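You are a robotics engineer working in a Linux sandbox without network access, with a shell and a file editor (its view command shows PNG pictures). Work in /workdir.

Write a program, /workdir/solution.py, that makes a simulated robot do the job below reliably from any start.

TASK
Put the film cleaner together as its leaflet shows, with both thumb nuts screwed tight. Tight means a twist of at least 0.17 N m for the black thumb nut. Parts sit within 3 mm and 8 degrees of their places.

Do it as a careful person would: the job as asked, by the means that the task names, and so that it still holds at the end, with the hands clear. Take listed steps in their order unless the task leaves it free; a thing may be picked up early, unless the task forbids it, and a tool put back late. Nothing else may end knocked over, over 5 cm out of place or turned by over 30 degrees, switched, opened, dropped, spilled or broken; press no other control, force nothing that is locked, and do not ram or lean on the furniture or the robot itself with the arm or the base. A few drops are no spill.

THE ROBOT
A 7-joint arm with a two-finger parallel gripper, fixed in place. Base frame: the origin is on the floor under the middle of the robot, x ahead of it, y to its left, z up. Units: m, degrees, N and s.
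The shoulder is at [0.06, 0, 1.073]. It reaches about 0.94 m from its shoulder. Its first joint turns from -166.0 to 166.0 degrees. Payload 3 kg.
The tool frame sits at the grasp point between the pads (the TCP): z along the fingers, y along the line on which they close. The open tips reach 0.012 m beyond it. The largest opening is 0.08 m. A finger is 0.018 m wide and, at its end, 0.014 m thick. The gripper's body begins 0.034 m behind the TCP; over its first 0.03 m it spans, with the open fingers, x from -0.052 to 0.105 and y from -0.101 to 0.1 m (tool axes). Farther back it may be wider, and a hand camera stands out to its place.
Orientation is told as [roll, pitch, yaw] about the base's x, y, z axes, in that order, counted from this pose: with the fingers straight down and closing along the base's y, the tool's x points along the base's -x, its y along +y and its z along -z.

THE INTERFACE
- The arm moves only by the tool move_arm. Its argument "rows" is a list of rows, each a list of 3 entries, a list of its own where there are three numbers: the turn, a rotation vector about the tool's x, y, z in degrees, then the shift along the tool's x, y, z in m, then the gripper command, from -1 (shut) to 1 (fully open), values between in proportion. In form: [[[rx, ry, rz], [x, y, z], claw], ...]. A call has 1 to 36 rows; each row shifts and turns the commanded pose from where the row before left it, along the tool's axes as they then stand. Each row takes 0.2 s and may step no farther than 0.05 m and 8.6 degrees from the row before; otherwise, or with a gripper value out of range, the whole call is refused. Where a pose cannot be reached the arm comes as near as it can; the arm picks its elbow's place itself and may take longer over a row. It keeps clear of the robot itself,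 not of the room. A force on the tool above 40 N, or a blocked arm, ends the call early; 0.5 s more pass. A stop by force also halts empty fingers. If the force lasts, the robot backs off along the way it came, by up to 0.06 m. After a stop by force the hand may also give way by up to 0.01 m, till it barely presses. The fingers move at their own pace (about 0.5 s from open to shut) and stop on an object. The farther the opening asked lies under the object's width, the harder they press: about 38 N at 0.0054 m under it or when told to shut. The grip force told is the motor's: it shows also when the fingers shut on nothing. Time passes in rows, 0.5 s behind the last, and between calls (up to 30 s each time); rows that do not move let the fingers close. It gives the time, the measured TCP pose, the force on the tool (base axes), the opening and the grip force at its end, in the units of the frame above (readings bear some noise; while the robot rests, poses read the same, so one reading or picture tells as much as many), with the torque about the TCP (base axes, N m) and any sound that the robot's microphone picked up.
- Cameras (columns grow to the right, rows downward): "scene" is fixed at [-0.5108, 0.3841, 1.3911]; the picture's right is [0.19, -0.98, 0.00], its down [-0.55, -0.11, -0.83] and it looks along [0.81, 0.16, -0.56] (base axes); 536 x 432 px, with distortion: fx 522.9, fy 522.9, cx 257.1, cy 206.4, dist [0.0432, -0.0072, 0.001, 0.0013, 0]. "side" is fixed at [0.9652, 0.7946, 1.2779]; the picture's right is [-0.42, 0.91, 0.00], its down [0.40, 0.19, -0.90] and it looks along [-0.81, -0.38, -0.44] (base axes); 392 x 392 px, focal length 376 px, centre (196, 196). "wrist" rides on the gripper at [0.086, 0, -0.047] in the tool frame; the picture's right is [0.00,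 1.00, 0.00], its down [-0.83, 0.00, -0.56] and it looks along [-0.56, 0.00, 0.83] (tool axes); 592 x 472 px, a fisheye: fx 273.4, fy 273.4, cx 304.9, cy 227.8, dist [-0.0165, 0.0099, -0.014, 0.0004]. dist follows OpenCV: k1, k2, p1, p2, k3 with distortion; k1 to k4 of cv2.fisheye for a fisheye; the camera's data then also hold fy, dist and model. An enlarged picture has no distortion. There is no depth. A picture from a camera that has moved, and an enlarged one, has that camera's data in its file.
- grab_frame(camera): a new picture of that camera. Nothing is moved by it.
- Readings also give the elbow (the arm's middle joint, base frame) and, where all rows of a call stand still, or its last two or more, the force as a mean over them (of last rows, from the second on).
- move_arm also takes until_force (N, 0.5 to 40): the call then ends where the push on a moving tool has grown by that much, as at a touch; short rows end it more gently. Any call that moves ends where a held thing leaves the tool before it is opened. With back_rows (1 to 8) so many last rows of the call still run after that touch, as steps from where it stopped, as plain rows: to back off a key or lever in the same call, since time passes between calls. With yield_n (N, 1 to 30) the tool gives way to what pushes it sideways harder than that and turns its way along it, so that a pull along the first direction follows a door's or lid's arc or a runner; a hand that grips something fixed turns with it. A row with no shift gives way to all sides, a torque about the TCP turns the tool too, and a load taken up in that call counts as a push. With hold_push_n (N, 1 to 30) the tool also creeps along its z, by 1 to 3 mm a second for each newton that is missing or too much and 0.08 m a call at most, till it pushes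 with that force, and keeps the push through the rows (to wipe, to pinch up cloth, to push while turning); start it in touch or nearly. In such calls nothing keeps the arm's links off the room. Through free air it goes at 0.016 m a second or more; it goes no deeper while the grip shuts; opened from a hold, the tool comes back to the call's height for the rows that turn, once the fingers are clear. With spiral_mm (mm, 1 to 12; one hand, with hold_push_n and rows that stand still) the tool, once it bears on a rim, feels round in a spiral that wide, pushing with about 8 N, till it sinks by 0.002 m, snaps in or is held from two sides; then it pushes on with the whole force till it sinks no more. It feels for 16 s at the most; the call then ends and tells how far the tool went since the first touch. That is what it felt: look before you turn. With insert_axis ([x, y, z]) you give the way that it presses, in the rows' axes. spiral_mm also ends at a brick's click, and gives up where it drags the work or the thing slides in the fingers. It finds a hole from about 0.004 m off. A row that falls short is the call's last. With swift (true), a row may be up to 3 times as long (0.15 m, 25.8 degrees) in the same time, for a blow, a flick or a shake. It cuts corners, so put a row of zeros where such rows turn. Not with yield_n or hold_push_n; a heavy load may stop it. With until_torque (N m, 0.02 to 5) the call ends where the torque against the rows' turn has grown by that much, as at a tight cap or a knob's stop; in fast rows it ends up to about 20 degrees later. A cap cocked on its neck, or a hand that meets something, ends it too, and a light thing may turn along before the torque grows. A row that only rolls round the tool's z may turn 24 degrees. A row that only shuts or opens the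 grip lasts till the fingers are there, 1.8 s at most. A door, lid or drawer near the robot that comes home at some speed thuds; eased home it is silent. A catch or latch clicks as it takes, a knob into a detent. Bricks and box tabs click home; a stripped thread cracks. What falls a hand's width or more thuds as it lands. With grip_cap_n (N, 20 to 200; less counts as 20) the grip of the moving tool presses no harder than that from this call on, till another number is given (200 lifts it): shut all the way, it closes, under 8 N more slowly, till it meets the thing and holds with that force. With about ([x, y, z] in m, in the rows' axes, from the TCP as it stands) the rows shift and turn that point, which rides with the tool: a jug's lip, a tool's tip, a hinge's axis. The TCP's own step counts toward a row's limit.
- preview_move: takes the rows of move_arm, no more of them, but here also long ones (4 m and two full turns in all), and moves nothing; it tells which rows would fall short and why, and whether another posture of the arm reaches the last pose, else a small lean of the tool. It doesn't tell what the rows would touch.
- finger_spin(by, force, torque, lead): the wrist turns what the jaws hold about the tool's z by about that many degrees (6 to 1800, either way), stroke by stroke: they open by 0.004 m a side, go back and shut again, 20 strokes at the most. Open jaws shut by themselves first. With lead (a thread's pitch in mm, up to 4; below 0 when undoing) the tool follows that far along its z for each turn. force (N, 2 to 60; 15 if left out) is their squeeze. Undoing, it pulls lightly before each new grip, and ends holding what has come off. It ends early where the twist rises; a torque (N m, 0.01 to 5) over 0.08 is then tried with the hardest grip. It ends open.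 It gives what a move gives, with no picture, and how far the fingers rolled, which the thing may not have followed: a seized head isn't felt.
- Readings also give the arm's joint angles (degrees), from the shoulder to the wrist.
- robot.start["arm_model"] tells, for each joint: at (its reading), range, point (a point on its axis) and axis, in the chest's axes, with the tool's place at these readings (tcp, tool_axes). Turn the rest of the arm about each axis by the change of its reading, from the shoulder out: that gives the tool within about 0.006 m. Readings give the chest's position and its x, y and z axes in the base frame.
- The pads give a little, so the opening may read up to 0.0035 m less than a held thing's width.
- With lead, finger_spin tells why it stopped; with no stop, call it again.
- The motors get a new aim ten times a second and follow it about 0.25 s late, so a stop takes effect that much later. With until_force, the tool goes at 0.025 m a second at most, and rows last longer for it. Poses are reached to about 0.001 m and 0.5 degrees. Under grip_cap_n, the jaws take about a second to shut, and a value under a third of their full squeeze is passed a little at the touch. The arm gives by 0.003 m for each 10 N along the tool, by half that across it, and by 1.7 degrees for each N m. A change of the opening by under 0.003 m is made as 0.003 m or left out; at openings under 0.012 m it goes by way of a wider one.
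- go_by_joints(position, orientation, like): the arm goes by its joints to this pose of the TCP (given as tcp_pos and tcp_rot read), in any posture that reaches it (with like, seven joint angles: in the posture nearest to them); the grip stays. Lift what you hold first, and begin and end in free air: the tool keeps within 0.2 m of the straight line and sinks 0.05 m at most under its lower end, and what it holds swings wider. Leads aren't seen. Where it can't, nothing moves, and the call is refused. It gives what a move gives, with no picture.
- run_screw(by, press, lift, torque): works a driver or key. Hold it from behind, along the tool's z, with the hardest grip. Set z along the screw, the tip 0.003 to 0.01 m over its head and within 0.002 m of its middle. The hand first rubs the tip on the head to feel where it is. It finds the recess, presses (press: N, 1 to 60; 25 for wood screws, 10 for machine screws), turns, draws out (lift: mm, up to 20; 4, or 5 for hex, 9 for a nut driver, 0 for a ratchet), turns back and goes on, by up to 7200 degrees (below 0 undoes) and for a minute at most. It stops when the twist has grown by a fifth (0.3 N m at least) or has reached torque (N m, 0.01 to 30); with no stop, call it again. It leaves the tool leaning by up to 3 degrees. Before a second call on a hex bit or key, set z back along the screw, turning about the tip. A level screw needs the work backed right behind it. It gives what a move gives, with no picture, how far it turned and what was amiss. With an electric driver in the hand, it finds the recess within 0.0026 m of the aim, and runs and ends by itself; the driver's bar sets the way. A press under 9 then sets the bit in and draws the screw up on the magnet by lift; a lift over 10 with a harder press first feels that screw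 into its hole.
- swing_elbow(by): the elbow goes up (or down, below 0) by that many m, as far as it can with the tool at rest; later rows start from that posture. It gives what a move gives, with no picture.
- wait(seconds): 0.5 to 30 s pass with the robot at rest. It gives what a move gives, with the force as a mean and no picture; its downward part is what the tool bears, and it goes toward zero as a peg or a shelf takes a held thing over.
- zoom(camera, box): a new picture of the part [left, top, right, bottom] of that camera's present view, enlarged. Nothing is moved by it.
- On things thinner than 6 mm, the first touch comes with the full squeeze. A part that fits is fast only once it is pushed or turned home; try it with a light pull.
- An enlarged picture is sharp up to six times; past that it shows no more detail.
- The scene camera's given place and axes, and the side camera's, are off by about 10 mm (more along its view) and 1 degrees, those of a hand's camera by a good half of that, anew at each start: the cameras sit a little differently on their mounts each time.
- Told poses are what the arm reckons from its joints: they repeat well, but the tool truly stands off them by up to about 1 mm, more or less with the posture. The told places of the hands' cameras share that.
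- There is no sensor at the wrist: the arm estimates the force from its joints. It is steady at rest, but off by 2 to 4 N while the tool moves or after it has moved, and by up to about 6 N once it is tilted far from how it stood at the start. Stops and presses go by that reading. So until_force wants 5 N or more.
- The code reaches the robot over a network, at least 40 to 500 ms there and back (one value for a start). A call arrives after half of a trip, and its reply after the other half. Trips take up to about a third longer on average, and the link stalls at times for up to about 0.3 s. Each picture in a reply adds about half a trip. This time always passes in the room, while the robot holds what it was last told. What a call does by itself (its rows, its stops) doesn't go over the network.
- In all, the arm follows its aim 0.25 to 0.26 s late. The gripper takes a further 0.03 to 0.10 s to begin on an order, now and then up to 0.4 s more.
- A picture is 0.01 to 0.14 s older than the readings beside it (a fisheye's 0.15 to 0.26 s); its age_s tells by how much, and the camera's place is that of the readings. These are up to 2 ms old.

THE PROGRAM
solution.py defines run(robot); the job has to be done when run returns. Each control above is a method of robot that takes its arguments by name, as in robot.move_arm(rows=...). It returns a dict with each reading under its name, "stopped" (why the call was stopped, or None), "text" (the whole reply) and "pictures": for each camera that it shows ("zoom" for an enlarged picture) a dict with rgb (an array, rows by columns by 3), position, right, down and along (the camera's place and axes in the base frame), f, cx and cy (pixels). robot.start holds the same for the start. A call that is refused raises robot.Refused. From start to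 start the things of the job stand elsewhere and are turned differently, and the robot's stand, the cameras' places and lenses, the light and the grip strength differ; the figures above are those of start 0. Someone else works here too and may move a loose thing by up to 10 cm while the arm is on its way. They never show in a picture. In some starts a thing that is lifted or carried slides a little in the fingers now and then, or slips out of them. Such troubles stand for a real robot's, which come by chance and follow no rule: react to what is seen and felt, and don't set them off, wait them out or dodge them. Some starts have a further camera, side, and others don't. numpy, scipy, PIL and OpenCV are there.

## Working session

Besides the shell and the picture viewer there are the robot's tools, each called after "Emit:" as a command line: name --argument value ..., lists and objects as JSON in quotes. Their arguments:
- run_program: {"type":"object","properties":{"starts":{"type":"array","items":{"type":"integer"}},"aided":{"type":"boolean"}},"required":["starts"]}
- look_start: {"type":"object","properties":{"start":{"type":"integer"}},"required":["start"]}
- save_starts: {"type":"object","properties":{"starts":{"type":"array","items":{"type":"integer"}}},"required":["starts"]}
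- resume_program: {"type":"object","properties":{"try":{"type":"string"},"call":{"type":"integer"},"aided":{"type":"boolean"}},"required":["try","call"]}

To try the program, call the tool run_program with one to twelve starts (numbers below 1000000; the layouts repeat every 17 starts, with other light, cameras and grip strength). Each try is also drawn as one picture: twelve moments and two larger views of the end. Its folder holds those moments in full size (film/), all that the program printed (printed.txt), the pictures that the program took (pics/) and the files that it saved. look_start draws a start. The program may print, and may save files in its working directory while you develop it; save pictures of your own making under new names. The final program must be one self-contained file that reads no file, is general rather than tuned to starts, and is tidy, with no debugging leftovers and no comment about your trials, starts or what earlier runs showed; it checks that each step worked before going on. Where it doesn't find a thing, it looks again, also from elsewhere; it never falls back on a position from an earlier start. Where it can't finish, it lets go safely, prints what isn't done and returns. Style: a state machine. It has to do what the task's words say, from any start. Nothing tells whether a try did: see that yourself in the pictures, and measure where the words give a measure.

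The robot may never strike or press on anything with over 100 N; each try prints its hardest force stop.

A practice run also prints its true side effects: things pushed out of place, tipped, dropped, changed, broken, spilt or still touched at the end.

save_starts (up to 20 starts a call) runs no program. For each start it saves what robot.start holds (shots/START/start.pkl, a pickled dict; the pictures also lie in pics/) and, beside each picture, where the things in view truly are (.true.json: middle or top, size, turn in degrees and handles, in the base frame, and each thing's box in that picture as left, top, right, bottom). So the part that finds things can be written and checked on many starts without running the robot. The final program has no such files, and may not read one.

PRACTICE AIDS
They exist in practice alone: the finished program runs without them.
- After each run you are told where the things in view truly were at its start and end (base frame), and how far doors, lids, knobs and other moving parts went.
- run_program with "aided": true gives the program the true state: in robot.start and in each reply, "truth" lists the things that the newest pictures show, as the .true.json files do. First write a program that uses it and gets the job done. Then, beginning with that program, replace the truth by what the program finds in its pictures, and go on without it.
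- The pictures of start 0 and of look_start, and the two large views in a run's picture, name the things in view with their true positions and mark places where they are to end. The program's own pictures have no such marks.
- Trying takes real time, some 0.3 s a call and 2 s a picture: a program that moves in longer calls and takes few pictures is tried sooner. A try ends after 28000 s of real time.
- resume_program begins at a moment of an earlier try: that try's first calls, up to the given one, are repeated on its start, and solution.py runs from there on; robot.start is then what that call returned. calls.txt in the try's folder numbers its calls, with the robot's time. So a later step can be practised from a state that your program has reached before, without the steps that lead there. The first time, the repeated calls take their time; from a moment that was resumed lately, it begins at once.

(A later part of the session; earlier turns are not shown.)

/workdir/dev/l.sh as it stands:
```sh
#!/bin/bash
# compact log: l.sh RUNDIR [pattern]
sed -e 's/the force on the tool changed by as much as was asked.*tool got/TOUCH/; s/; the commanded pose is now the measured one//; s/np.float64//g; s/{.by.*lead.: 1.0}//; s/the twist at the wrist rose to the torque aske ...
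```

Emit:
run_program --starts '[205,208,209,210,211,213,215,218,115,117,119]' --aided true

```text
start 205: the program ran to its end; ended at 1671 s after 761 calls; force stops 0; side effects: none; picture: runs/037_start205/film.png
truly, at the start (base frame, m): white adhesive roll middle [0.51, 0.451, 0.762], turned 0.0 degrees; blue tacky roll middle [0.569, 0.294, 0.751], turned 1.0 degrees; blue tacky roll middle [0.231, 0.546, 0.751], turned -37.0 degrees; white adhesive roll middle [0.398, 0.594, 0.753], turned -134.0 degrees; red pressure block middle [0.422, 0.504, 0.752], turned -171.0 degrees; red pressure block middle [0.651, 0.594, 0.752], turned 108.0 degrees; yellow bridge middle [0.234, 0.582, 0.744], turned 145.0 degrees; black thumb nut middle [0.513, 0.604, 0.747], turned -78.0 degrees; black thumb nut middle [0.414, 0.362, 0.747], turned 135.0 degrees; blue pattern card middle [0.078, 0.539, 0.766], turned 0.0 degrees; green driver card middle [0.078, 0.505, 0.766], turned 0.0 degrees; green driver card middle [0.078, 0.573, 0.766], turned 0.0 degrees; green driver card middle [0.078, 0.471, 0.766], turned 0.0 degrees; green driver card middle [0.078, 0.607, 0.766], turned 0.0 degrees; purple blade fuse middle [0.065, 0.416, 0.755], turned 0.0 degrees; purple blade fuse middle [0.065, 0.382, 0.755], turned 0.0 degrees
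truly, at the end (base frame, m): white adhesive roll middle [0.299, 0.46, 0.84], turned 0.0 degrees; blue tacky roll middle [0.299, 0.46, 0.794], turned 180.0 degrees; blue tacky roll middle [0.299, 0.46, 0.816], turned -180.0 degrees; white adhesive roll middle [0.299, 0.46, 0.77], turned -180.0 degrees; red pressure block middle [0.363, 0.459, 0.856], turned 180.0 degrees; red pressure block middle [0.238, 0.46, 0.856], turned 180.0 degrees; yellow bridge middle [0.299, 0.46, 0.873], turned -180.0 degrees; black thumb nut middle [0.212, 0.46, 0.885], turned -34.0 degrees; black thumb nut middle [0.388, 0.46, 0.885], turned 155.0 degrees; green driver card middle [0.078, 0.471, 0.766], turned 0.0 degrees; green driver card middle [0.078, 0.505, 0.766], turned 0.0 degrees; purple blade fuse middle [0.065, 0.382, 0.755], turned 0.0 degrees; purple blade fuse middle [0.065, 0.416, 0.755], turned 0.0 degrees; purple blade fuse middle [0.065, 0.348, 0.755], turned 0.0 degrees; purple blade fuse middle [0.065, 0.314, 0.755], turned 0.0 degrees; blue pattern card middle [0.078, 0.539, 0.766], turned 0.0 degrees
grip: the arm stopped: stopped in row 7: the held thing left the tool; the commanded pose is now the measured one
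seat: the arm stopped: stopped in row 20: the held thing left the tool; the commanded pose is now the measured one
grip: the pressure block is not seen in the fingers
set down: the arm stopped: stopped in row 9: the held thing left the tool; the commanded pose is now the measured one
grip: the hand met something on its way to the pressure block
grip: the hand met something on its way to the pressure block
grip: the hand met something on its way to the pressure block
set down: the arm stopped: stopped in row 25: the held thing left the tool; the commanded pose is now the measured one
The film cleaner is put together, and both thumb nuts are tight.

start 208: the program ran to its end; ended at 1353 s after 619 calls; force stops 1, the hardest at 40 N; side effects: none; picture: runs/037_start208/film.png
truly, at the start (base frame, m): white adhesive roll middle [0.407, 0.624, 0.753], turned -15.0 degrees; blue tacky roll middle [0.43, 0.339, 0.753], turned -119.0 degrees; blue tacky roll middle [0.189, 0.533, 0.759], turned -8.0 degrees; white adhesive roll middle [0.41, 0.547, 0.762], turned 0.0 degrees; red pressure block middle [0.547, 0.722, 0.752], turned -126.0 degrees; red pressure block middle [0.539, 0.636, 0.752], turned 76.0 degrees; yellow bridge middle [0.171, 0.542, 0.744], turned 9.0 degrees; black thumb nut middle [0.572, 0.551, 0.747], turned 101.0 degrees; black thumb nut middle [0.527, 0.437, 0.747], turned 61.0 degrees
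truly, at the end (base frame, m): white adhesive roll middle [0.201, 0.46, 0.84], turned 180.0 degrees; blue tacky roll middle [0.2, 0.46, 0.816], turned 180.0 degrees; blue tacky roll middle [0.201, 0.46, 0.794], turned 0.0 degrees; white adhesive roll middle [0.2, 0.46, 0.77], turned 0.0 degrees; red pressure block middle [0.263, 0.461, 0.856], turned 180.0 degrees; red pressure block middle [0.139, 0.461, 0.856], turned 180.0 degrees; yellow bridge middle [0.199, 0.461, 0.873], turned -180.0 degrees; black thumb nut middle [0.288, 0.46, 0.885], turned 147.0 degrees; black thumb nut middle [0.112, 0.46, 0.885], turned 146.0 degrees; green driver card middle [-0.022, 0.471, 0.766], turned 0.0 degrees; purple blade fuse middle [-0.035, 0.382, 0.755], turned 0.0 degrees; purple blade fuse middle [-0.035, 0.348, 0.755], turned 0.0 degrees; purple blade fuse middle [-0.035, 0.416, 0.755], turned 0.0 degrees; purple blade fuse middle [-0.035, 0.314, 0.755], turned 0.0 degrees; green driver card middle [-0.022, 0.505, 0.766], turned 0.0 degrees; blue pattern card middle [-0.022, 0.539, 0.766], turned 0.0 degrees
grip: the fingers did not close on the pressure block
The film cleaner is put together, and both thumb nuts are tight.

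start 209: the program ran to its end; ended at 1272 s after 530 calls; force stops 0; side effects: none; picture: runs/037_start209/film.png
truly, at the start (base frame, m): white adhesive roll middle [0.397, 0.382, 0.762], turned -45.0 degrees; blue tacky roll middle [0.247, 0.421, 0.756], turned -133.0 degrees; blue tacky roll middle [0.273, 0.567, 0.761], turned 14.0 degrees; white adhesive roll middle [0.313, 0.331, 0.753], turned 120.0 degrees; red pressure block middle [0.422, 0.161, 0.752], turned 101.0 degrees; red pressure block middle [0.477, 0.267, 0.752], turned 64.0 degrees; yellow bridge middle [0.333, 0.618, 0.744], turned -55.0 degrees; black thumb nut middle [0.354, 0.179, 0.747], turned 77.0 degrees; black thumb nut middle [0.673, 0.528, 0.747], turned 108.0 degrees
truly, at the end (base frame, m): white adhesive roll middle [0.254, 0.537, 0.77], turned -45.0 degrees; blue tacky roll middle [0.255, 0.537, 0.816], turned -45.0 degrees; blue tacky roll middle [0.255, 0.538, 0.794], turned -45.0 degrees; white adhesive roll middle [0.254, 0.537, 0.84], turned 135.0 degrees; red pressure block middle [0.211, 0.58, 0.856], turned 134.0 degrees; red pressure block middle [0.299, 0.493, 0.856], turned 135.0 degrees; yellow bridge middle [0.254, 0.538, 0.873], turned -45.0 degrees; black thumb nut middle [0.192, 0.6, 0.885], turned 171.0 degrees; black thumb nut middle [0.317, 0.475, 0.885], turned -53.0 degrees; green driver card middle [0.129, 0.726, 0.766], turned -45.0 degrees; blue pattern card middle [0.154, 0.75, 0.766], turned -45.0 degrees; green driver card middle [0.105, 0.702, 0.766], turned -45.0 degrees; green driver card middle [0.178, 0.774, 0.766], turned -45.0 degrees; green driver card middle [0.202, 0.798, 0.766], turned -45.0 degrees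; purple blade fuse middle [0.057, 0.672, 0.755], turned -45.0 degrees; purple blade fuse middle [0.033, 0.648, 0.755], turned -45.0 degrees
examine: the thumb nut is not where it was
The film cleaner is put together, and both thumb nuts are tight.

start 210: the program ran to its end; ended at 1216 s after 466 calls; force stops 0; side effects: none; picture: runs/037_start210/film.png
truly, at the start (base frame, m): white adhesive roll middle [0.487, 0.72, 0.753], turned -75.0 degrees; blue tacky roll middle [0.328, 0.502, 0.751], turned -20.0 degrees; blue tacky roll middle [0.107, 0.647, 0.761], turned -148.0 degrees; white adhesive roll middle [0.31, 0.697, 0.762], turned 0.0 degrees; red pressure block middle [0.274, 0.754, 0.752], turned -134.0 degrees; red pressure block middle [0.427, 0.501, 0.752], turned 176.0 degrees; yellow bridge middle [0.051, 0.747, 0.744], turned 175.0 degrees; black thumb nut middle [0.484, 0.58, 0.747], turned -160.0 degrees; black thumb nut middle [0.14, 0.452, 0.747], turned 33.0 degrees
truly, at the end (base frame, m): white adhesive roll middle [0.099, 0.61, 0.84], turned 0.0 degrees; blue tacky roll middle [0.1, 0.61, 0.816], turned 0.0 degrees; blue tacky roll middle [0.1, 0.61, 0.794], turned 180.0 degrees; white adhesive roll middle [0.101, 0.61, 0.77], turned 180.0 degrees; red pressure block middle [0.037, 0.611, 0.856], turned -180.0 degrees; red pressure block middle [0.163, 0.611, 0.856], turned 0.0 degrees; yellow bridge middle [0.1, 0.61, 0.873], turned -180.0 degrees; black thumb nut middle [0.012, 0.61, 0.885], turned 97.0 degrees; black thumb nut middle [0.188, 0.61, 0.885], turned 96.0 degrees; film cleaner leaflet middle [0.18, 0.919, 0.873], turned 0.0 degrees; green driver card middle [-0.122, 0.723, 0.766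], turned 0.0 degrees; blue pattern card middle [-0.122, 0.689, 0.766], turned 0.0 degrees; green driver card middle [-0.122, 0.757, 0.766], turned 0.0 degrees; green driver card middle [-0.122, 0.655, 0.766], turned 0.0 degrees; green driver card middle [-0.122, 0.621, 0.766], turned 0.0 degrees; purple blade fuse middle [-0.135, 0.566, 0.755], turned 0.0 degrees
The film cleaner is put together, and both thumb nuts are tight.

start 211: the program ran to its end; ended at 1272 s after 454 calls; force stops 0; side effects: none; picture: runs/037_start211/film.png
truly, at the start (base frame, m): white adhesive roll middle [0.336, 0.31, 0.753], turned 21.0 degrees; blue tacky roll middle [0.439, 0.69, 0.751], turned 7.0 degrees; blue tacky roll middle [0.43, 0.631, 0.751], turned 4.0 degrees; white adhesive roll middle [0.023, 0.614, 0.753], turned -75.0 degrees; red pressure block middle [0.13, 0.657, 0.752], turned 39.0 degrees; red pressure block middle [0.423, 0.393, 0.752], turned 168.0 degrees; yellow bridge middle [0.269, 0.459, 0.744], turned 85.0 degrees; black thumb nut middle [0.487, 0.448, 0.747], turned -36.0 degrees; black thumb nut middle [0.341, 0.425, 0.747], turned 178.0 degrees; film cleaner leaflet middle [0.23, 0.819, 0.873], turned 0.0 degrees; green driver card middle [-0.072, 0.521, 0.766], turned 0.0 degrees
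truly, at the end (base frame, m): white adhesive roll middle [0.15, 0.51, 0.77], turned 0.0 degrees; blue tacky roll middle [0.151, 0.51, 0.816], turned 0.0 degrees; blue tacky roll middle [0.148, 0.511, 0.794], turned -180.0 degrees; white adhesive roll middle [0.15, 0.51, 0.84], turned 0.0 degrees; red pressure block middle [0.088, 0.509, 0.856], turned -180.0 degrees; red pressure block middle [0.213, 0.511, 0.856], turned -180.0 degrees; yellow bridge middle [0.15, 0.509, 0.873], turned 180.0 degrees; black thumb nut middle [0.062, 0.51, 0.885], turned 71.0 degrees; black thumb nut middle [0.238, 0.51, 0.885], turned 20.0 degrees; green driver card middle [-0.072, 0.555, 0.766], turned 0.0 degrees; blue pattern card middle [-0.072, 0.589, 0.766], turned 0.0 degrees; green driver card middle [-0.072, 0.521, 0.766], turned 0.0 degrees; green driver card middle [-0.072, 0.623, 0.766], turned 0.0 degrees; green driver card middle [-0.072, 0.657, 0.766], turned 0.0 degrees; purple blade fuse middle [-0.085, 0.466, 0.755], turned 0.0 degrees; purple blade fuse middle [-0.085, 0.432, 0.755], turned 0.0 degrees
seat: the arm stopped: stopped in row 13: the held thing left the tool; the commanded pose is now the measured one
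The film cleaner is put together, and both thumb nuts are tight.

start 213: the program ran to its end; ended at 1145 s after 505 calls; force stops 0; side effects: none; picture: runs/037_start213/film.png
truly, at the start (base frame, m): white adhesive roll middle [0.335, 0.422, 0.763], turned 49.0 degrees; blue tacky roll middle [0.362, 0.33, 0.751], turned 53.0 degrees; blue tacky roll middle [0.584, 0.433, 0.751], turned -60.0 degrees; white adhesive roll middle [0.624, 0.205, 0.753], turned 38.0 degrees; red pressure block middle [0.674, 0.321, 0.752], turned -79.0 degrees; red pressure block middle [0.475, 0.572, 0.752], turned 176.0 degrees; yellow bridge middle [0.339, 0.597, 0.744], turned 1.0 degrees; black thumb nut middle [0.47, 0.085, 0.747], turned -166.0 degrees; black thumb nut middle [0.354, 0.226, 0.747], turned 159.0 degrees; purple blade fuse middle [0.056, 0.53, 0.755], turned -45.0 degrees; purple blade fuse middle [0.08, 0.554, 0.755], turned -45.0 degrees; purple blade fuse middle [0.104, 0.578, 0.755], turned -45.0 degrees; purple blade fuse middle [0.128, 0.602, 0.755], turned -45.0 degrees; brass thumb nut middle [-0.01, 0.59, 0.747], turned -45.0 degrees; green driver card middle [0.176, 0.631, 0.766], turned -45.0 degrees; green driver card middle [0.2, 0.655, 0.766], turned -45.0 degrees
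truly, at the end (base frame, m): white adhesive roll middle [0.325, 0.467, 0.77], turned 135.0 degrees; blue tacky roll middle [0.326, 0.466, 0.794], turned 135.0 degrees; blue tacky roll middle [0.325, 0.468, 0.816], turned 135.0 degrees; white adhesive roll middle [0.325, 0.467, 0.84], turned 135.0 degrees; red pressure block middle [0.369, 0.422, 0.856], turned -45.0 degrees; red pressure block middle [0.281, 0.51, 0.856], turned 135.0 degrees; yellow bridge middle [0.325, 0.466, 0.873], turned -45.0 degrees; black thumb nut middle [0.263, 0.529, 0.885], turned 86.0 degrees; black thumb nut middle [0.388, 0.404, 0.885], turned 21.0 degrees; green driver card middle [0.176, 0.631, 0.766], turned -45.0 degrees; purple blade fuse middle [0.104, 0.578, 0.755], turned -45.0 degrees; purple blade fuse middle [0.128, 0.602, 0.755], turned -45.0 degrees; purple blade fuse middle [0.08, 0.554, 0.755], turned -45.0 degrees; green driver card middle [0.2, 0.655, 0.766], turned -45.0 degrees; purple blade fuse middle [0.056, 0.53, 0.755], turned -45.0 degrees; blue pattern card middle [0.224, 0.679, 0.766], turned -45.0 degrees
seat: the arm stopped: stopped in row 18: the held thing left the tool; the commanded pose is now the measured one
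The film cleaner is put together, and both thumb nuts are tight.

start 215: the program ran to its end; ended at 1227 s after 484 calls; force stops 0; side effects: none; picture: runs/037_start215/film.png
truly, at the start (base frame, m): white adhesive roll middle [0.26, 0.451, 0.762], turned 0.0 degrees; blue tacky roll middle [0.263, 0.635, 0.751], turned 25.0 degrees; blue tacky roll middle [0.245, 0.307, 0.751], turned -170.0 degrees; white adhesive roll middle [0.053, 0.535, 0.753], turned 29.0 degrees; red pressure block middle [0.39, 0.374, 0.752], turned 96.0 degrees; red pressure block middle [0.439, 0.592, 0.752], turned 167.0 degrees; yellow bridge middle [0.024, 0.599, 0.744], turned 14.0 degrees; black thumb nut middle [0.411, 0.687, 0.747], turned 46.0 degrees; black thumb nut middle [0.342, 0.333, 0.747], turned -80.0 degrees
truly, at the end (base frame, m): white adhesive roll middle [0.049, 0.46, 0.77], turned 180.0 degrees; blue tacky roll middle [0.05, 0.46, 0.816], turned 0.0 degrees; blue tacky roll middle [0.05, 0.46, 0.794], turned 0.0 degrees; white adhesive roll middle [0.049, 0.46, 0.84], turned 0.0 degrees; red pressure block middle [0.113, 0.459, 0.856], turned 180.0 degrees; red pressure block middle [-0.012, 0.459, 0.856], turned 0.0 degrees; yellow bridge middle [0.05, 0.46, 0.873], turned 0.0 degrees; black thumb nut middle [0.138, 0.46, 0.885], turned -10.0 degrees; black thumb nut middle [-0.038, 0.46, 0.885], turned -166.0 degrees; green driver card middle [-0.172, 0.505, 0.766], turned 0.0 degrees; blue pattern card middle [-0.172, 0.539, 0.766], turned 0.0 degrees; green driver card middle [-0.172, 0.471, 0.766], turned 0.0 degrees; green driver card middle [-0.172, 0.573, 0.766], turned 0.0 degrees; green driver card middle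 [-0.172, 0.607, 0.766], turned 0.0 degrees; purple blade fuse middle [-0.185, 0.416, 0.755], turned 0.0 degrees; purple blade fuse middle [-0.185, 0.382, 0.755], turned 0.0 degrees
The film cleaner is put together, and both thumb nuts are tight.

start 218: the program ran to its end; ended at 1292 s after 504 calls; force stops 0; side effects: none; picture: runs/037_start218/film.png
truly, at the start (base frame, m): white adhesive roll middle [0.31, 0.551, 0.762], turned 0.0 degrees; blue tacky roll middle [0.119, 0.729, 0.751], turned 179.0 degrees; blue tacky roll middle [0.218, 0.445, 0.751], turned 12.0 degrees; white adhesive roll middle [0.09, 0.605, 0.762], turned -93.0 degrees; red pressure block middle [0.483, 0.556, 0.752], turned -77.0 degrees; red pressure block middle [0.476, 0.499, 0.752], turned -161.0 degrees; yellow bridge middle [0.04, 0.664, 0.744], turned -161.0 degrees; black thumb nut middle [0.448, 0.441, 0.747], turned 99.0 degrees; black thumb nut middle [0.291, 0.678, 0.747], turned 44.0 degrees
truly, at the end (base frame, m): white adhesive roll middle [0.1, 0.56, 0.84], turned 0.0 degrees; blue tacky roll middle [0.101, 0.56, 0.816], turned -180.0 degrees; blue tacky roll middle [0.101, 0.56, 0.794], turned 0.0 degrees; white adhesive roll middle [0.1, 0.56, 0.77], turned -180.0 degrees; red pressure block middle [0.039, 0.561, 0.856], turned 0.0 degrees; red pressure block middle [0.162, 0.559, 0.856], turned 0.0 degrees; yellow bridge middle [0.1, 0.56, 0.873], turned -180.0 degrees; black thumb nut middle [0.012, 0.56, 0.885], turned 23.0 degrees; black thumb nut middle [0.188, 0.56, 0.885], turned 145.0 degrees; film cleaner leaflet middle [0.177, 0.869, 0.873], turned 2.0 degrees; green driver card middle [-0.122, 0.673, 0.766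], turned 0.0 degrees; green driver card middle [-0.122, 0.707, 0.766], turned 0.0 degrees; blue pattern card middle [-0.122, 0.639, 0.766], turned 0.0 degrees; green driver card middle [-0.122, 0.605, 0.766], turned 0.0 degrees; green driver card middle [-0.122, 0.571, 0.766], turned 0.0 degrees; purple blade fuse middle [-0.135, 0.516, 0.755], turned 0.0 degrees
grip: the blue roll is not seen in the fingers
The film cleaner is put together, and both thumb nuts are tight.

start 115: the program ran to its end; ended at 1617 s after 819 calls; force stops 0; side effects: none; picture: runs/037_start115/film.png
truly, at the start (base frame, m): white adhesive roll middle [0.495, 0.207, 0.753], turned -166.0 degrees; blue tacky roll middle [0.44, 0.436, 0.755], turned 179.0 degrees; blue tacky roll middle [0.561, 0.481, 0.751], turned 137.0 degrees; white adhesive roll middle [0.74, 0.178, 0.756], turned -113.0 degrees; red pressure block middle [0.892, 0.226, 0.752], turned 95.0 degrees; red pressure block middle [0.567, 0.015, 0.752], turned 18.0 degrees; yellow bridge middle [0.494, 0.448, 0.744], turned -42.0 degrees; black thumb nut middle [0.6, 0.32, 0.747], turned 122.0 degrees; black thumb nut middle [0.511, 0.039, 0.747], turned -167.0 degrees
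truly, at the end (base frame, m): white adhesive roll middle [0.466, 0.326, 0.77], turned -45.0 degrees; blue tacky roll middle [0.467, 0.325, 0.794], turned 135.0 degrees; blue tacky roll middle [0.467, 0.325, 0.816], turned -45.0 degrees; white adhesive roll middle [0.467, 0.326, 0.84], turned -45.0 degrees; red pressure block middle [0.423, 0.368, 0.856], turned -45.0 degrees; red pressure block middle [0.51, 0.281, 0.856], turned 135.0 degrees; yellow bridge middle [0.466, 0.325, 0.873], turned -45.0 degrees; black thumb nut middle [0.529, 0.263, 0.885], turned -45.0 degrees; black thumb nut middle [0.405, 0.387, 0.885], turned 77.0 degrees; green driver card middle [0.318, 0.49, 0.766], turned -45.0 degrees; purple blade fuse middle [0.245, 0.436, 0.755], turned -45.0 degrees; purple blade fuse middle [0.27, 0.46, 0.755], turned -45.0 degrees; purple blade fuse middle [0.221, 0.412, 0.755], turned -45.0 degrees; green driver card middle [0.342, 0.514, 0.766], turned -45.0 degrees; purple blade fuse middle [0.197, 0.388, 0.755], turned -45.0 degrees; blue pattern card middle [0.366, 0.538, 0.766], turned -45.0 degrees
seat: the arm stopped: stopped in row 14: the held thing left the tool; the commanded pose is now the measured one
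approach: the pressure block is not where it was
set down: the arm stopped: stopped in row 8: the held thing left the tool; the commanded pose is now the measured one
seat: the pressure block does not go in
The film cleaner is put together, and both thumb nuts are tight.

start 117: the program ran to its end; ended at 1078 s after 449 calls; force stops 0; side effects: none; picture: runs/037_start117/film.png
truly, at the start (base frame, m): white adhesive roll middle [0.045, 0.651, 0.758], turned -60.0 degrees; blue tacky roll middle [0.331, 0.452, 0.753], turned 62.0 degrees; blue tacky roll middle [0.414, 0.707, 0.751], turned 165.0 degrees; white adhesive roll middle [0.43, 0.447, 0.753], turned -92.0 degrees; red pressure block middle [0.499, 0.497, 0.752], turned 93.0 degrees; red pressure block middle [0.471, 0.619, 0.752], turned -154.0 degrees; yellow bridge middle [0.056, 0.702, 0.744], turned 1.0 degrees; black thumb nut middle [0.088, 0.468, 0.747], turned -7.0 degrees; black thumb nut middle [0.398, 0.551, 0.747], turned 108.0 degrees; purple blade fuse middle [-0.135, 0.414, 0.755], turned 0.0 degrees; purple blade fuse middle [-0.135, 0.448, 0.755], turned 0.0 degrees; purple blade fuse middle [-0.135, 0.482, 0.755], turned 0.0 degrees; green driver card middle [-0.122, 0.571, 0.766], turned 0.0 degrees; purple blade fuse middle [-0.135, 0.516, 0.755], turned 0.0 degrees; green driver card middle [-0.122, 0.605, 0.766], turned 0.0 degrees
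truly, at the end (base frame, m): white adhesive roll middle [0.1, 0.56, 0.84], turned 0.0 degrees; blue tacky roll middle [0.101, 0.56, 0.816], turned 180.0 degrees; blue tacky roll middle [0.1, 0.56, 0.794], turned -180.0 degrees; white adhesive roll middle [0.1, 0.561, 0.77], turned 0.0 degrees; red pressure block middle [0.038, 0.561, 0.856], turned -180.0 degrees; red pressure block middle [0.162, 0.561, 0.856], turned 0.0 degrees; yellow bridge middle [0.101, 0.561, 0.873], turned 180.0 degrees; black thumb nut middle [0.012, 0.56, 0.885], turned 25.0 degrees; black thumb nut middle [0.188, 0.56, 0.885], turned 45.0 degrees; green driver card middle [-0.122, 0.605, 0.766], turned 0.0 degrees; blue pattern card middle [-0.122, 0.639, 0.766], turned 0.0 degrees; green driver card middle [-0.122, 0.571, 0.766], turned 0.0 degrees; green driver card middle [-0.122, 0.673, 0.766], turned 0.0 degrees; green driver card middle [-0.122, 0.707, 0.766], turned 0.0 degrees; purple blade fuse middle [-0.135, 0.516, 0.755], turned 0.0 degrees; purple blade fuse middle [-0.135, 0.482, 0.755], turned 0.0 degrees
examine: the thumb nut is not where it was
The film cleaner is put together, and both thumb nuts are tight.

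start 119: the program ran to its end; ended at 1251 s after 551 calls; force stops 0; side effects: none; picture: runs/037_start119/film.png
truly, at the start (base frame, m): white adhesive roll middle [0.416, 0.41, 0.753], turned 164.0 degrees; blue tacky roll middle [0.205, 0.491, 0.751], turned 61.0 degrees; blue tacky roll middle [0.046, 0.614, 0.751], turned -174.0 degrees; white adhesive roll middle [0.262, 0.729, 0.753], turned 165.0 degrees; red pressure block middle [0.132, 0.715, 0.752], turned -130.0 degrees; red pressure block middle [0.411, 0.763, 0.752], turned -79.0 degrees; yellow bridge middle [0.103, 0.648, 0.744], turned 8.0 degrees; black thumb nut middle [0.242, 0.405, 0.747], turned -66.0 degrees; black thumb nut middle [0.367, 0.695, 0.747], turned 90.0 degrees; green driver card middle [-0.122, 0.571, 0.766], turned 0.0 degrees; green driver card middle [-0.122, 0.605, 0.766], turned 0.0 degrees; purple blade fuse middle [-0.135, 0.482, 0.755], turned 0.0 degrees; purple blade fuse middle [-0.135, 0.516, 0.755], turned 0.0 degrees; purple blade fuse middle [-0.135, 0.448, 0.755], turned 0.0 degrees; blue pattern card middle [-0.122, 0.639, 0.766], turned 0.0 degrees; purple blade fuse middle [-0.135, 0.414, 0.755], turned 0.0 degrees
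truly, at the end (base frame, m): white adhesive roll middle [0.099, 0.56, 0.77], turned -180.0 degrees; blue tacky roll middle [0.099, 0.56, 0.794], turned -180.0 degrees; blue tacky roll middle [0.101, 0.56, 0.816], turned 0.0 degrees; white adhesive roll middle [0.099, 0.56, 0.84], turned -180.0 degrees; red pressure block middle [0.037, 0.559, 0.856], turned 0.0 degrees; red pressure block middle [0.162, 0.561, 0.856], turned 0.0 degrees; yellow bridge middle [0.099, 0.56, 0.873], turned 180.0 degrees; black thumb nut middle [0.188, 0.56, 0.885], turned 19.0 degrees; black thumb nut middle [0.012, 0.56, 0.885], turned 148.0 degrees; film cleaner leaflet middle [0.134, 0.88, 0.873], turned 0.0 degrees; green driver card middle [-0.122, 0.673, 0.766], turned 0.0 degrees; blue pattern card middle [-0.122, 0.639, 0.766], turned 0.0 degrees; green driver card middle [-0.122, 0.707, 0.766], turned 0.0 degrees; green driver card middle [-0.122, 0.605, 0.766], turned 0.0 degrees; green driver card middle [-0.122, 0.571, 0.766], turned 0.0 degrees; purple blade fuse middle [-0.135, 0.516, 0.755], turned 0.0 degrees
set down: the arm stopped: it fell short
set down: the arm stopped: it fell short
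set down: the arm stopped: it fell short
set down: the arm stopped: it fell short
set down: the arm stopped: it fell short
seat: the arm stopped: stopped in row 9: the held thing left the tool; the commanded pose is now the measured one
approach: the thumb nut is not where it was
The film cleaner is put together, and both thumb nuts are tight.
```

```bash
cd /workdir; bash dev/l.sh runs/037_start119 . 200 | grep -n 'fell short' | head -3; bash dev/l.sh runs/037_start119 . 200 | awk '/fell short/ && !f {f=NR} {l[NR]=$0} END {for(i=f-10;i<f+32;i++) print l[i]}'
```

```text
45:[153 276] !! OutOfReach('the arm stopped: it fell short')
46:[155 282] !! OutOfReach('the arm stopped: it fell short')
47:[157 288] !! OutOfReach('the arm stopped: it fell short')
[113 200] lowered, 0.1 above; err [-0.0 -0.1 0.1] [-0.1 -0.1 0.2] F [-1.0 0.7 0.7] [22.1 3.1 60.8] z[ -0.4 -50.0 -86.6] cam 0
[122 215] frame 0.94 [0.6 1.0 0.3] rot [-0.0 0.0 -0.0]
[122 215] frame 0.91 [-0.7 -0.2 -0.7] rot [-0.0 -0.0 0.0]
[122 215] seat blue 0.94 off [-0.5 1.0 -0.3] askew 0.2 ERR [-1.0 0.3 3.0] dyaw 0.2 ttilt 177
[131 226] found 6 in 4 views 2.8s: blue [-55 53 11] | yellow [ 270 -129 4] | red [312 204 11] | red [ 31 155 13] | black [266 135 7] | black [ 141 -155 8]
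[141 246] found 7 in 9 views 6.6s: blue [-54 53 11] | white [163 168 13] | yellow [ 271 -129 4] | red [ 32 155 13] | red [312 203 11] | black [267 134 8] | black [ 142 -156 8]
[141 246] task blue seats=False cost 8.8 play 16 w 8 hold [-66.6 0.5 5.6] tool [-120.2 47.6 16.6] z[ 21.5 -6.6 -97.4] cam 6 1.4s
[145 259] near 0.85 moved [0.4 1.0 0.0] 0.4 ERR [-1.3 0.2 2.3] dyaw 0.3 ttilt 84
[147 261] near 0.84 moved [ 0.5 1.1 -0.3] 0.4 ERR [-1.3 0.3 2.0] dyaw 0.4 ttilt 84
[151 266] held 0.95 moved [-0.2 0.2 0.1] rot [ 0.1 -0.7 -0.4] gap 0.0067 43.4 ERR [-1.7 -0.5 2.0] dyaw 0.5 ttilt 85
[153 276] !! OutOfReach('the arm stopped: it fell short')
[155 282] !! OutOfReach('the arm stopped: it fell short')
[157 288] !! OutOfReach('the arm stopped: it fell short')
[159 294] !! OutOfReach('the arm stopped: it fell short')
[161 299] !! OutOfReach('the arm stopped: it fell short')
[176 329] found 7 in 4 views 2.0s: blue [ -31 -130 11] | white [162 168 15] | yellow [ 271 -129 4] | red [311 203 13] | red [ 32 154 14] | black [266 134 8] | black [ 142 -154 8]
[176 329] task blue seats=True cost 0.7 play 16 w 22 hold [0.0 0.0 2.7] tool [ -30.9 -130.3 13.7] z[ 0.0 0.0 -100.0] cam -91 1.9s
[180 338] near 0.91 moved [-0.8 0.2 0.1] 0.1 ERR [-1.5 -1.0 2.4] dyaw 0.8 ttilt 84
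[182 340] near 0.91 moved [-0.9 0.2 -0.1] 0.4 ERR [-1.6 -0.9 2.2] dyaw 0.8 ttilt 84
[186 345] held 0.86 moved [0.2 0.5 0.5] rot [-0.0 -0.2 -0.1] gap 0.0202 42.2 ERR [-1.5 -0.3 2.4] dyaw -0.1 ttilt 84
[189 353] held 0.90 moved [-1.2 0.0 6.1] rot [ 0.0 -0.1 -0.3] gap 0.0198 43.0 ERR [-1.3 0.2 3.1] dyaw 0.5 ttilt 114
[191 355] held 0.93 moved [0.0 0.1 0.3] rot [0.0 0.1 0.0] gap 0.0198 43.0 ERR [-1.0 0.3 2.7] dyaw 0.5 ttilt 114
[191 355] frame 0.86 [0.5 1.2 0.0] rot [ 0.0 0.0 -0.0]
[194 360] lowered, -0.1 above; err [ 0.5 0.2 -0.1] [-0.0 -0.2 0.3] F [-2.1 -0.9 0.6] [ 1.5 6.5 84.7] z[ 0.3 -50.0 -86.6] cam -0
[203 374] frame 0.87 [ 1.3 1.9 -0.3] rot [-0.0 -0.0 0.0]
[203 374] frame 0.88 [-0.6 0.1 0.1] rot [-0.0 -0.0 0.0]
[203 374] seat blue 0.92 off [ 1.0 0.2 -1.2] askew 0.1 ERR [-1.6 -0.5 2.1] dyaw 0.4 ttilt 116
[212 385] found 6 in 4 views 2.2s: white [162 168 13] | yellow [ 270 -129 4] | red [ 32 155 13] | red [312 204 12] | black [266 134 8] | black [ 141 -155 8]
[212 385] task white seats=True cost 2.2 play 16 w 26 hold [-32.0 1.0 5.6] tool [193.0 159.0 18.6] z[ 4.6 16.7 -98.5] cam -15 1.4s
[216 393] near 0.91 moved [ 0.7 -0.6 0.3] 0.2 ERR [-1.4 -0.9 2.6] dyaw 0.0 ttilt 6
[218 395] near 0.90 moved [ 0.9 -0.6 0.5] 0.2 ERR [-1.2 -0.9 2.8] dyaw 0.0 ttilt 6
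[222 400] held 0.90 moved [0.1 0.3 0.1] rot [0.0 0.0 0.6] gap 0.025 43.0 ERR [-1.2 -0.9 3.3] dyaw 0.6 ttilt 5
[225 406] held 0.82 moved [0.2 0.4 3.5] rot [-0.0 3.9 -0.6] gap 0.025 42.9 ERR [-0.4 -0.7 2.8] dyaw -0.0 ttilt 6
[227 408] held 0.82 moved [-0.1 0.1 -0.4] rot [-0.0 -0.1 -0.0] gap 0.025 42.6 ERR [-0.7 -1.3 3.0] dyaw 0.3 ttilt 5
[227 408] frame 0.85 [ 0.8 -0.1 0.0] rot [-0.0 0.0 0.0]
[230 413] lowered, -0.1 above; err [-0.2 0.2 -0.1] [0.1 0.1 0.1] F [-0.4 0.7 2.3] [ 33.2 0.7 107.5] z[ -6.7 0.0 -99.8] cam -0
[240 429] frame 0.88 [-0.6 -0.5 -0.1] rot [ 0.0 -0.0 0.0]
[240 429] frame 0.91 [1.5 0.7 0.1] rot [-0.0 0.0 -0.0]
[240 429] seat white 0.96 off [-0.6 0.3 -0.9] askew 0.1 ERR [-1.2 -0.4 2.4] dyaw 0.3 ttilt 5
[249 444] found 5 in 4 views 1.2s: yellow [ 271 -130 4] | red [ 31 155 13] | red [312 203 11] | black [267 135 7] | black [ 142 -155 8]
[253 456] lie 0.77 rank 0 [ 32.2 154.8 14.2] yaw 49.1 xz 0.6 tilt 0.7 ERR [-2.4 -0.7 4.5] dyaw -0.5 ttilt 0 1.5s
[253 456] task red seats=True cost 0.1 play 16 w 22 hold [ 0.0 0.0 12.7] tool [ 32.0 154.8 26.9] z[ 1.2 0.3 -100.0] cam -131 0.2s
```

```bash
cd /workdir && sed -n '/^14[7-9] \|^15[0-9] \|^16[0-9] /p' runs/037_start119/joints.txt | cut -c1-170; grep -n 'calib' runs/037_start119/log.txt; grep -A14 '^\[151 ' runs/037_start119/log.txt | cut -c1-160 | head -40
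```

```text
148 move_arm [ 93.6  42.3   6.2 105.1 -25.0  40.9 -67.0] elbow [  34.2  271.9 1252.0] tcp [-21.8 608.1 758.4] [   4.7   12.1 -173.9]
149 move_arm [ 93.6  42.3   6.2 105.1 -25.0  40.9 -67.0] elbow [  34.2  271.9 1252.0] tcp [-22.0 608.2 758.6] [   4.7   12.1 -173.9]
150 move_arm [ 93.6  42.3   6.2 105.1 -25.0  40.9 -67.0] elbow [  34.2  271.9 1252.0] tcp [-21.9 608.2 758.6] [   4.7   12.1 -173.9]
152 move_arm [ 93.1  39.4   7.1 105.8 -24.4  43.5 -67.8] elbow [  36.1  263.1 1264.9] tcp [-21.7 608.8 783.6] [   5.0   12.3 -173.9]
153 move_arm [ 110.0   -1.3  -13.7  167.9   36.7    0.8 -209.6] elbow [  52.9   74.9 1390.9] tcp [ 69.5 362.2 849.3] [ -2.4  12.5 -91.0]
154 move_arm [ 110.3   -6.4  -21.3  170.3    9.3    3.2 -190.0] elbow [  74.3   48.9 1396.1] tcp [ 69.3 361.9 864.8] [ -2.7  12.5 -90.6]
155 move_arm [ 133.7   -1.1  -37.4  167.8   36.5    0.3 -209.9] elbow [  54.9   76.7 1390.1] tcp [ 68.8 363.8 848.2] [ -2.4  12.7 -90.6]
156 move_arm [ 113.6   -6.0  -25.3  170.4    6.1    2.3 -187.6] elbow [  76.0   51.9 1394.9] tcp [ 68.4 362.9 863.3] [ -2.5  12.9 -90.5]
157 move_arm [ 135.7   -2.0  -41.3  168.6   29.3    0.4 -204.4] elbow [  62.0   74.1 1391.1] tcp [ 68.9 362.4 849.0] [ -2.7  12.4 -90.9]
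158 move_arm [ 111.1   -6.1  -22.6  170.4    6.4    2.6 -187.3] elbow [  74.0   51.0 1395.1] tcp [ 69.3 362.3 863.6] [ -2.5  12.7 -91.0]
159 move_arm [ 138.4   -2.1  -44.7  168.9   25.7   -0.1 -201.9] elbow [  62.7   74.9 1390.9] tcp [ 68.6 362.4 848.6] [ -2.3  12.5 -90.4]
160 move_arm [ 113.0   -6.3  -25.3  170.4    3.5    2.8 -185.8] elbow [  77.2   50.1 1395.1] tcp [ 68.6 361.9 863.8] [ -2.4  12.6 -90.4]
161 move_arm [ 139.9   -2.0  -45.3  168.4   30.4    0.5 -205.4] elbow [  61.9   75.1 1391.0] tcp [ 69.0 362.6 848.5] [ -2.8  12.4 -90.9]
162 move_arm [ 114.2   -6.5  -26.1  170.3    6.4    3.1 -187.7] elbow [  76.9   50.0 1395.1] tcp [ 68.9 362.3 864.3] [ -2.9  12.5 -90.9]
163 move_arm [ 151.7   -1.0  -55.4  167.7   36.8    0.2 -209.9] elbow [  56.2   79.2 1389.9] tcp [ 69.1 362.3 846.3] [ -2.5  12.4 -90.9]
164 move_arm [ 153.0   -0.8  -56.3  167.7   37.1    0.2 -209.9] elbow [  55.0   80.1 1390.0] tcp [ 68.2 362.4 845.9] [ -2.4  12.4 -90.9]
165 move_arm [ 126.3  -19.9  -51.1  169.8  -42.4   15.0 -153.6] elbow [ 147.0   -9.0 1388.0] tcp [ 69.0 352.2 894.8] [ -2.4  12.5 -90.9]
166 move_arm [ 122.4  -37.5  -43.6  168.1  -39.6   34.3 -154.9] elbow [ 185.9  -92.1 1360.1] tcp [ 68.7 351.8 962.5] [ -2.4  12.5 -90.9]
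167 swing_elbow [ 100.8  -30.9  -16.5  170.1  -11.2   27.8 -174.3] elbow [ 100.9  -88.1 1385.1] tcp [ 68.6 352.2 962.1] [ -2.4  12.4 -90.9]
168 move_arm [ 100.8  -30.9  -16.5  170.1  -11.3   27.9 -174.2] elbow [ 100.9  -88.1 1385.1] tcp [ 68.6 352.3 962.2] [ -2.4  12.4 -90.9]
169 move_arm [ 77.2  -1.6  13.7 126.8  -1.3  58.4   2.7] elbow [  56.9   74.1 1390.8] tcp [  55.1  509.7 1024.7] [-1.6  3.6 88.9]
11:[ 23    25]   calib 0.80 [ 98.4 559.3 742.3] 0.35 mount [ 7.2 -1.0  5.4] rot [-0.2  0.7 -0.3] shoulder [ -41.9 -559.0  330.7] 2.9s
[151   266]   held 0.95 moved [-0.2  0.2  0.1] rot [ 0.1 -0.7 -0.4] gap 0.0067 43.4 ERR [-1.7 -0.5  2.0] dyaw 0.5 ttilt 85
[152   268] SET_DOWN 2
[153   276]   !! OutOfReach('the arm stopped: it fell short')
[153   276] RECOVER 2
[154   278] SET_DOWN 2
[155   282]   !! OutOfReach('the arm stopped: it fell short')
[155   282] RECOVER 2
[156   284] SET_DOWN 2
[157   288]   !! OutOfReach('the arm stopped: it fell short')
[157   288] RECOVER 2
[158   290] SET_DOWN 2
[159   294]   !! OutOfReach('the arm stopped: it fell short')
[159   294] RECOVER 2
[160   295] SET_DOWN 2
[161   299]   !! OutOfReach('the arm stopped: it fell short')
```

```bash
cd /workdir && bash dev/l.sh runs/037_start205 'task|!!|lie|found|> move|held|near' 190 | awk '/not seen in the fingers/ && !f {f=NR} {l[NR]=$0} END {for(i=f-12;i<f+62;i++) print l[i]}' | sed -E 's/found ([0-9]) in ([0-9]) views [0-9.]+s:/found/; s/yellow \[[^]]*\] \| //; s/\| black \[[^]]*\]//g'
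```

```text
[294 504] task red seats=True cost 0.8 play 16 w 22 hold [ 0.6 0.0 12.6] tool [122.6 43.5 25.8] z[-21.2 -0.6 -97.7] cam 10 0.3s
[299 514] near 0.96 moved [ 0.0 -0.1 -0.2] 2.2 ERR [-1.3 -2.2 0.4] dyaw -1.7 ttilt 0
[301 515] near 0.96 moved [-0.2 -0.4 -0.9] 3.1 ERR [-1.6 -2.5 -0.2] dyaw -2.6 ttilt 0
[305 520] held 0.52 moved [ 1.0 0.0 -3.2] rot [ 0.1 10.0 -0.0] gap 0.0216 44.8 ERR [ 0.2 -1.1 2.3] dyaw -2.3 ttilt 5
[307 527] > move_arm {} stopped in row 20: the held thing left the tool F [-0.9, 0.8, 1.3] gap 0.0 tcp [ 94.3 23.2 190.2]
[307 527] !! Setback('the arm stopped: stopped in row 20: the held thing left the tool')
[317 541] found red [184 -7 12]  
[321 555] lie 0.74 rank 2 [182.5 -6.9 14.8] yaw 75.0 xz 0.5 tilt 89.4 ERR [-0.7 -2.6 -0.7] dyaw -1.8 ttilt 90 1.5s
[321 555] task red seats=False cost 6.8 play 16 w 17 hold [ 0.0 7.3 14.3] tool [196.3 -10.6 22.3] z[-47.2 13.4 -87.2] cam -15 0.7s
[325 562] near 0.91 moved [-0.8 -0.5 0.3] 3.9 ERR [-1.5 -3.1 -0.4] dyaw 2.1 ttilt 90
[327 564] near 0.85 moved [-0.6 0.1 0.3] 0.6 ERR [-1.3 -2.5 -0.4] dyaw -1.4 ttilt 90
[331 569] held 0.00 moved [ 0.0 -0.0 0.0] rot [ 0.0 0.0 -0.0] gap 0.0167 45.0 ERR [-0.1 -0.7 -0.2] dyaw -1.3 ttilt 90
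[331 569] !! Setback('the pressure block is not seen in the fingers')
[343 587] found red [183 -9 13]  
[347 599] lie 0.73 rank 2 [181.1 -8.7 15.1] yaw 75.0 xz 1.0 tilt 90.4 ERR [-1.1 -2.5 -0.5] dyaw -1.9 ttilt 90 1.4s
[347 599] task red seats=False cost 8.4 play 16 w 17 hold [ 0.0 2.7 10.0] tool [190.8 -11.4 17.7] z[ -0.3 1.9 -100.0] cam -15 0.6s
[351 607] near 0.87 moved [-0.2 -0.2 -0.1] 1.6 ERR [-1.3 -2.7 -0.5] dyaw -0.2 ttilt 90
[353 608] near 0.82 moved [-0.3 -0.3 -0.2] 1.6 ERR [-1.3 -2.8 -0.6] dyaw -0.3 ttilt 90
[357 613] held 0.59 moved [ 3.3 0.9 -2.5] rot [ 0.1 14.6 0.4] gap 0.0174 44.7 ERR [ 4.3 -3.1 1.7] dyaw -0.7 ttilt 89
[361 626] held 0.88 moved [-0.8 -0.6 3.5] rot [-0.1 18.4 -0.3] gap 0.0174 45.5 ERR [-3.8 2.8 1.1] dyaw -0.4 ttilt 55
[362 629] > move_arm {} stopped in row 9: the held thing left the tool F [-1.8, 0.6, 1.8] gap 0.0 tcp [ -35.6 -128.6 109.8]
[362 629] !! Setback('the arm stopped: stopped in row 9: the held thing left the tool')
[373 645] found red [-22 -63 7]  
[377 658] lie 0.90 rank 1 [-19.9 -60.3 9.6] yaw 6.3 xz -88.8 tilt 90.9 ERR [-1.9 -2.5 0.1] dyaw -42.6 ttilt 90 1.5s
[377 658] task red seats=False cost 2.6 play 0 w 0 hold [ -6.3 24.8 -20.2] tool [ 11.9 -61.6 16.6] z[ 18.3 18.3 -96.6] cam -89 SHOVE [-24.0 0.0 0.0] 8.1s
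[381 674] near 0.85 moved [ 0.0 -0.3 -0.4] 0.7 ERR [-1.9 -2.8 -0.3] dyaw -23.6 ttilt 90
[383 675] near 0.82 moved [-0.1 -0.2 -0.5] 0.8 ERR [-2.0 -2.7 -0.4] dyaw -50.6 ttilt 90
[398 699] found red [-41 -61 7]  
[402 709] lie 0.88 rank 1 [-38.8 -59.1 10.2] yaw 24.0 xz -87.7 tilt 92.2 ERR [-0.8 -2.4 0.7] dyaw -20.9 ttilt 90 1.5s
[402 709] task red seats=False cost 9.6 play 16 w 22 hold [-7.6 0.0 10.8] tool [-46.6 -67.0 17.4] z[ 25.2 23.6 -93.9] cam -134 1.8s
[406 719] near 0.98 moved [ 0.0 -0.5 -0.6] 1.8 ERR [-0.8 -2.9 0.1] dyaw -30.6 ttilt 90
[408 721] near 0.95 moved [-0.3 -0.4 -0.3] 2.1 ERR [-1.2 -2.9 0.4] dyaw -32.6 ttilt 90
[409 724] > move_arm {'until_force': 9} stopped in row 10: TOUCH F [-2.2, 0.6, 0.8] gap 0.0379 tcp [-47.8 -67.7 19.9]
[409 724] !! Setback('the hand met something on its way to the pressure block')
[422 745] found red [-41 -61 7]  
[426 758] lie 0.88 rank 1 [-39.3 -58.9 10.3] yaw 74.4 xz -88.5 tilt 91.3 ERR [-1.3 -2.2 0.7] dyaw 29.6 ttilt 90 1.3s
[426 758] task red seats=False cost 11.5 play 16 w 22 hold [-7.6 0.0 10.8] tool [-47.0 -66.7 17.6] z[ 22.7 24.2 -94.4] cam -136 3.0s
[430 770] near 1.00 moved [-0.2 -0.2 -0.3] 0.7 ERR [-1.5 -2.5 0.4] dyaw 37.3 ttilt 90
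[432 772] near 1.00 moved [ 0.4 0.3 -1.0] 1.0 ERR [-0.9 -2.0 -0.3] dyaw 0.9 ttilt 90
[433 775] > move_arm {'until_force': 9} stopped in row 11: TOUCH F [-1.2, 0.2, 1.2] gap 0.0377 tcp [-47.9 -67.3 19.4]
[433 775] !! Setback('the hand met something on its way to the pressure block')
[446 797] found red [-41 -61 7]  
[450 811] lie 0.90 rank 1 [-39.4 -59.2 9.9] yaw 37.2 xz -88.9 tilt 91.1 ERR [-1.4 -2.5 0.4] dyaw -7.6 ttilt 90 1.6s
[450 811] task red seats=False cost 13.5 play 16 w 22 hold [-7.6 0.0 10.8] tool [-47.1 -67.0 17.3] z[ 23.2 23.0 -94.5] cam -135 3.0s
[454 824] near 1.00 moved [ 0.4 -0.1 -0.6] 0.3 ERR [-1.1 -2.6 -0.2] dyaw -6.4 ttilt 90
[456 825] near 0.99 moved [ 0.0 0.0 -0.3] 0.8 ERR [-1.4 -2.5 0.1] dyaw 12.5 ttilt 90
[457 828] > move_arm {'until_force': 9} stopped in row 10: TOUCH F [-0.7, 0.6, 1.5] gap 0.0378 tcp [-47.3 -66.5 19.5]
[457 828] !! Setback('the hand met something on its way to the pressure block')
[470 849] found red [-41 -61 7]  
[476 867] lie 0.89 rank 1 [-39.4 -58.7 10.1] yaw 88.6 xz -88.2 tilt 91.3 ERR [-1.4 -2.0 0.5] dyaw 43.8 ttilt 90 1.6s
[476 867] task red seats=False cost 15.5 play 16 w 22 hold [-7.6 0.0 13.8] tool [-49.3 -68.7 17.3] z[ 22.1 24.7 -94.4] cam -136 3.3s
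[480 879] near 0.98 moved [-0.2 -0.1 -0.2] 2.9 ERR [-1.6 -2.2 0.3] dyaw 64.6 ttilt 90
[482 881] near 0.98 moved [ 0.1 -0.1 -0.5] 1.2 ERR [-1.4 -2.1 -0.0] dyaw 36.4 ttilt 90
[486 886] held 0.90 moved [-0.2 0.3 -0.5] rot [0.2 0.3 0.1] gap 0.021 45.2 ERR [-1.4 -1.5 0.5] dyaw -77.2 ttilt 90
[491 898] held 0.92 moved [4.3 0.4 0.1] rot [ 0.3 15.2 0.1] gap 0.021 44.3 ERR [ 4.9 -1.6 -0.6] dyaw -20.5 ttilt 89
[494 909] held 0.81 moved [-1.3 -0.1 -0.2] rot [-0.0 -9.8 -0.0] gap 0.021 45.4 ERR [-1.4 0.9 6.8] dyaw 0.1 ttilt 15
[495 916] > move_arm {} stopped in row 25: the held thing left the tool F [-0.7, 0.0, 2.9] gap 0.0 tcp [ -20.4 -130.9 110.2]
[495 916] !! Setback('the arm stopped: stopped in row 25: the held thing left the tool')
[506 930] found red [-108 -141 7]  
[511 943] lie 0.80 rank 1 [-109.9 -138.3 10.0] yaw 127.1 xz -87.5 tilt 92.5 ERR [-0.7 -2.8 0.5] dyaw 2.2 ttilt 90 1.4s
[511 943] task red seats=True cost 2.5 play 16 w 22 hold [-7.3 0.0 11.5] tool [-103.3 -148.1 16.8] z[-32.4 48.2 -81.4] cam 124 0.4s
[514 950] near 1.00 moved [ 0.3 0.8 -0.1] 2.1 ERR [-0.4 -2.0 0.3] dyaw 4.4 ttilt 90
[516 952] near 0.88 moved [0.5 0.9 0.1] 1.8 ERR [-0.2 -1.9 0.5] dyaw 6.3 ttilt 90
[520 956] held 0.90 moved [-2.3 0.2 1.4] rot [-0.0 0.3 0.0] gap 0.0211 45.1 ERR [ 1.1 -1.8 -2.1] dyaw -51.5 ttilt 90
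[525 970] held 0.32 moved [-0.1 1.0 -0.2] rot [ 0.2 0.2 -0.0] gap 0.0209 45.4 ERR [-1.1 -2.0 6.2] dyaw -0.6 ttilt 1
[528 974] > move_arm {'until_force': 12} stopped in row 5: TOUCH F [0.5, 1.2, 7.1] gap 0.0209 tcp [ 72.6 1.0 132.4]
[531 977] held 0.65 moved [2.3 0.9 4.8] rot [ 0.2 4.9 -0.0] gap 0.0209 45.3 ERR [-3.3 -2.6 2.4] dyaw -0.2 ttilt 1
[534 988] held 0.87 moved [-0.1 -1.9 -0.1] rot [-0.2 -1.2 -0.3] gap 0.0209 44.9 ERR [ 1.6 -1.9 -2.7] dyaw 15.6 ttilt 86
[550 1013] found red [ -29 -132 7]  
[555 1024] lie 0.69 rank 1 [ -31.5 -131.3 9.4] yaw 133.0 xz -89.0 tilt 91.0 ERR [-0.4 -2.6 -0.2] dyaw -0.9 ttilt 90 1.5s
[555 1024] task red seats=True cost 2.5 play 16 w 22 hold [-7.3 0.0 11.5] tool [ -23.3 -139.5 16.4] z[-39.7 39.4 -82.9] cam 135 0.4s
[559 1034] near 0.98 moved [ 0.1 1.6 -0.1] 1.5 ERR [-0.3 -1.0 -0.3] dyaw -4.8 ttilt 90
[561 1036] near 0.84 moved [0.2 1.6 0.3] 0.8 ERR [-0.2 -1.0 0.1] dyaw 0.0 ttilt 90
[565 1041] held 0.88 moved [-2.9 0.5 0.5] rot [-0.1 0.3 0.2] gap 0.0211 45.1 ERR [ 0.7 -2.5 -2.3] dyaw -77.2 ttilt 90
```

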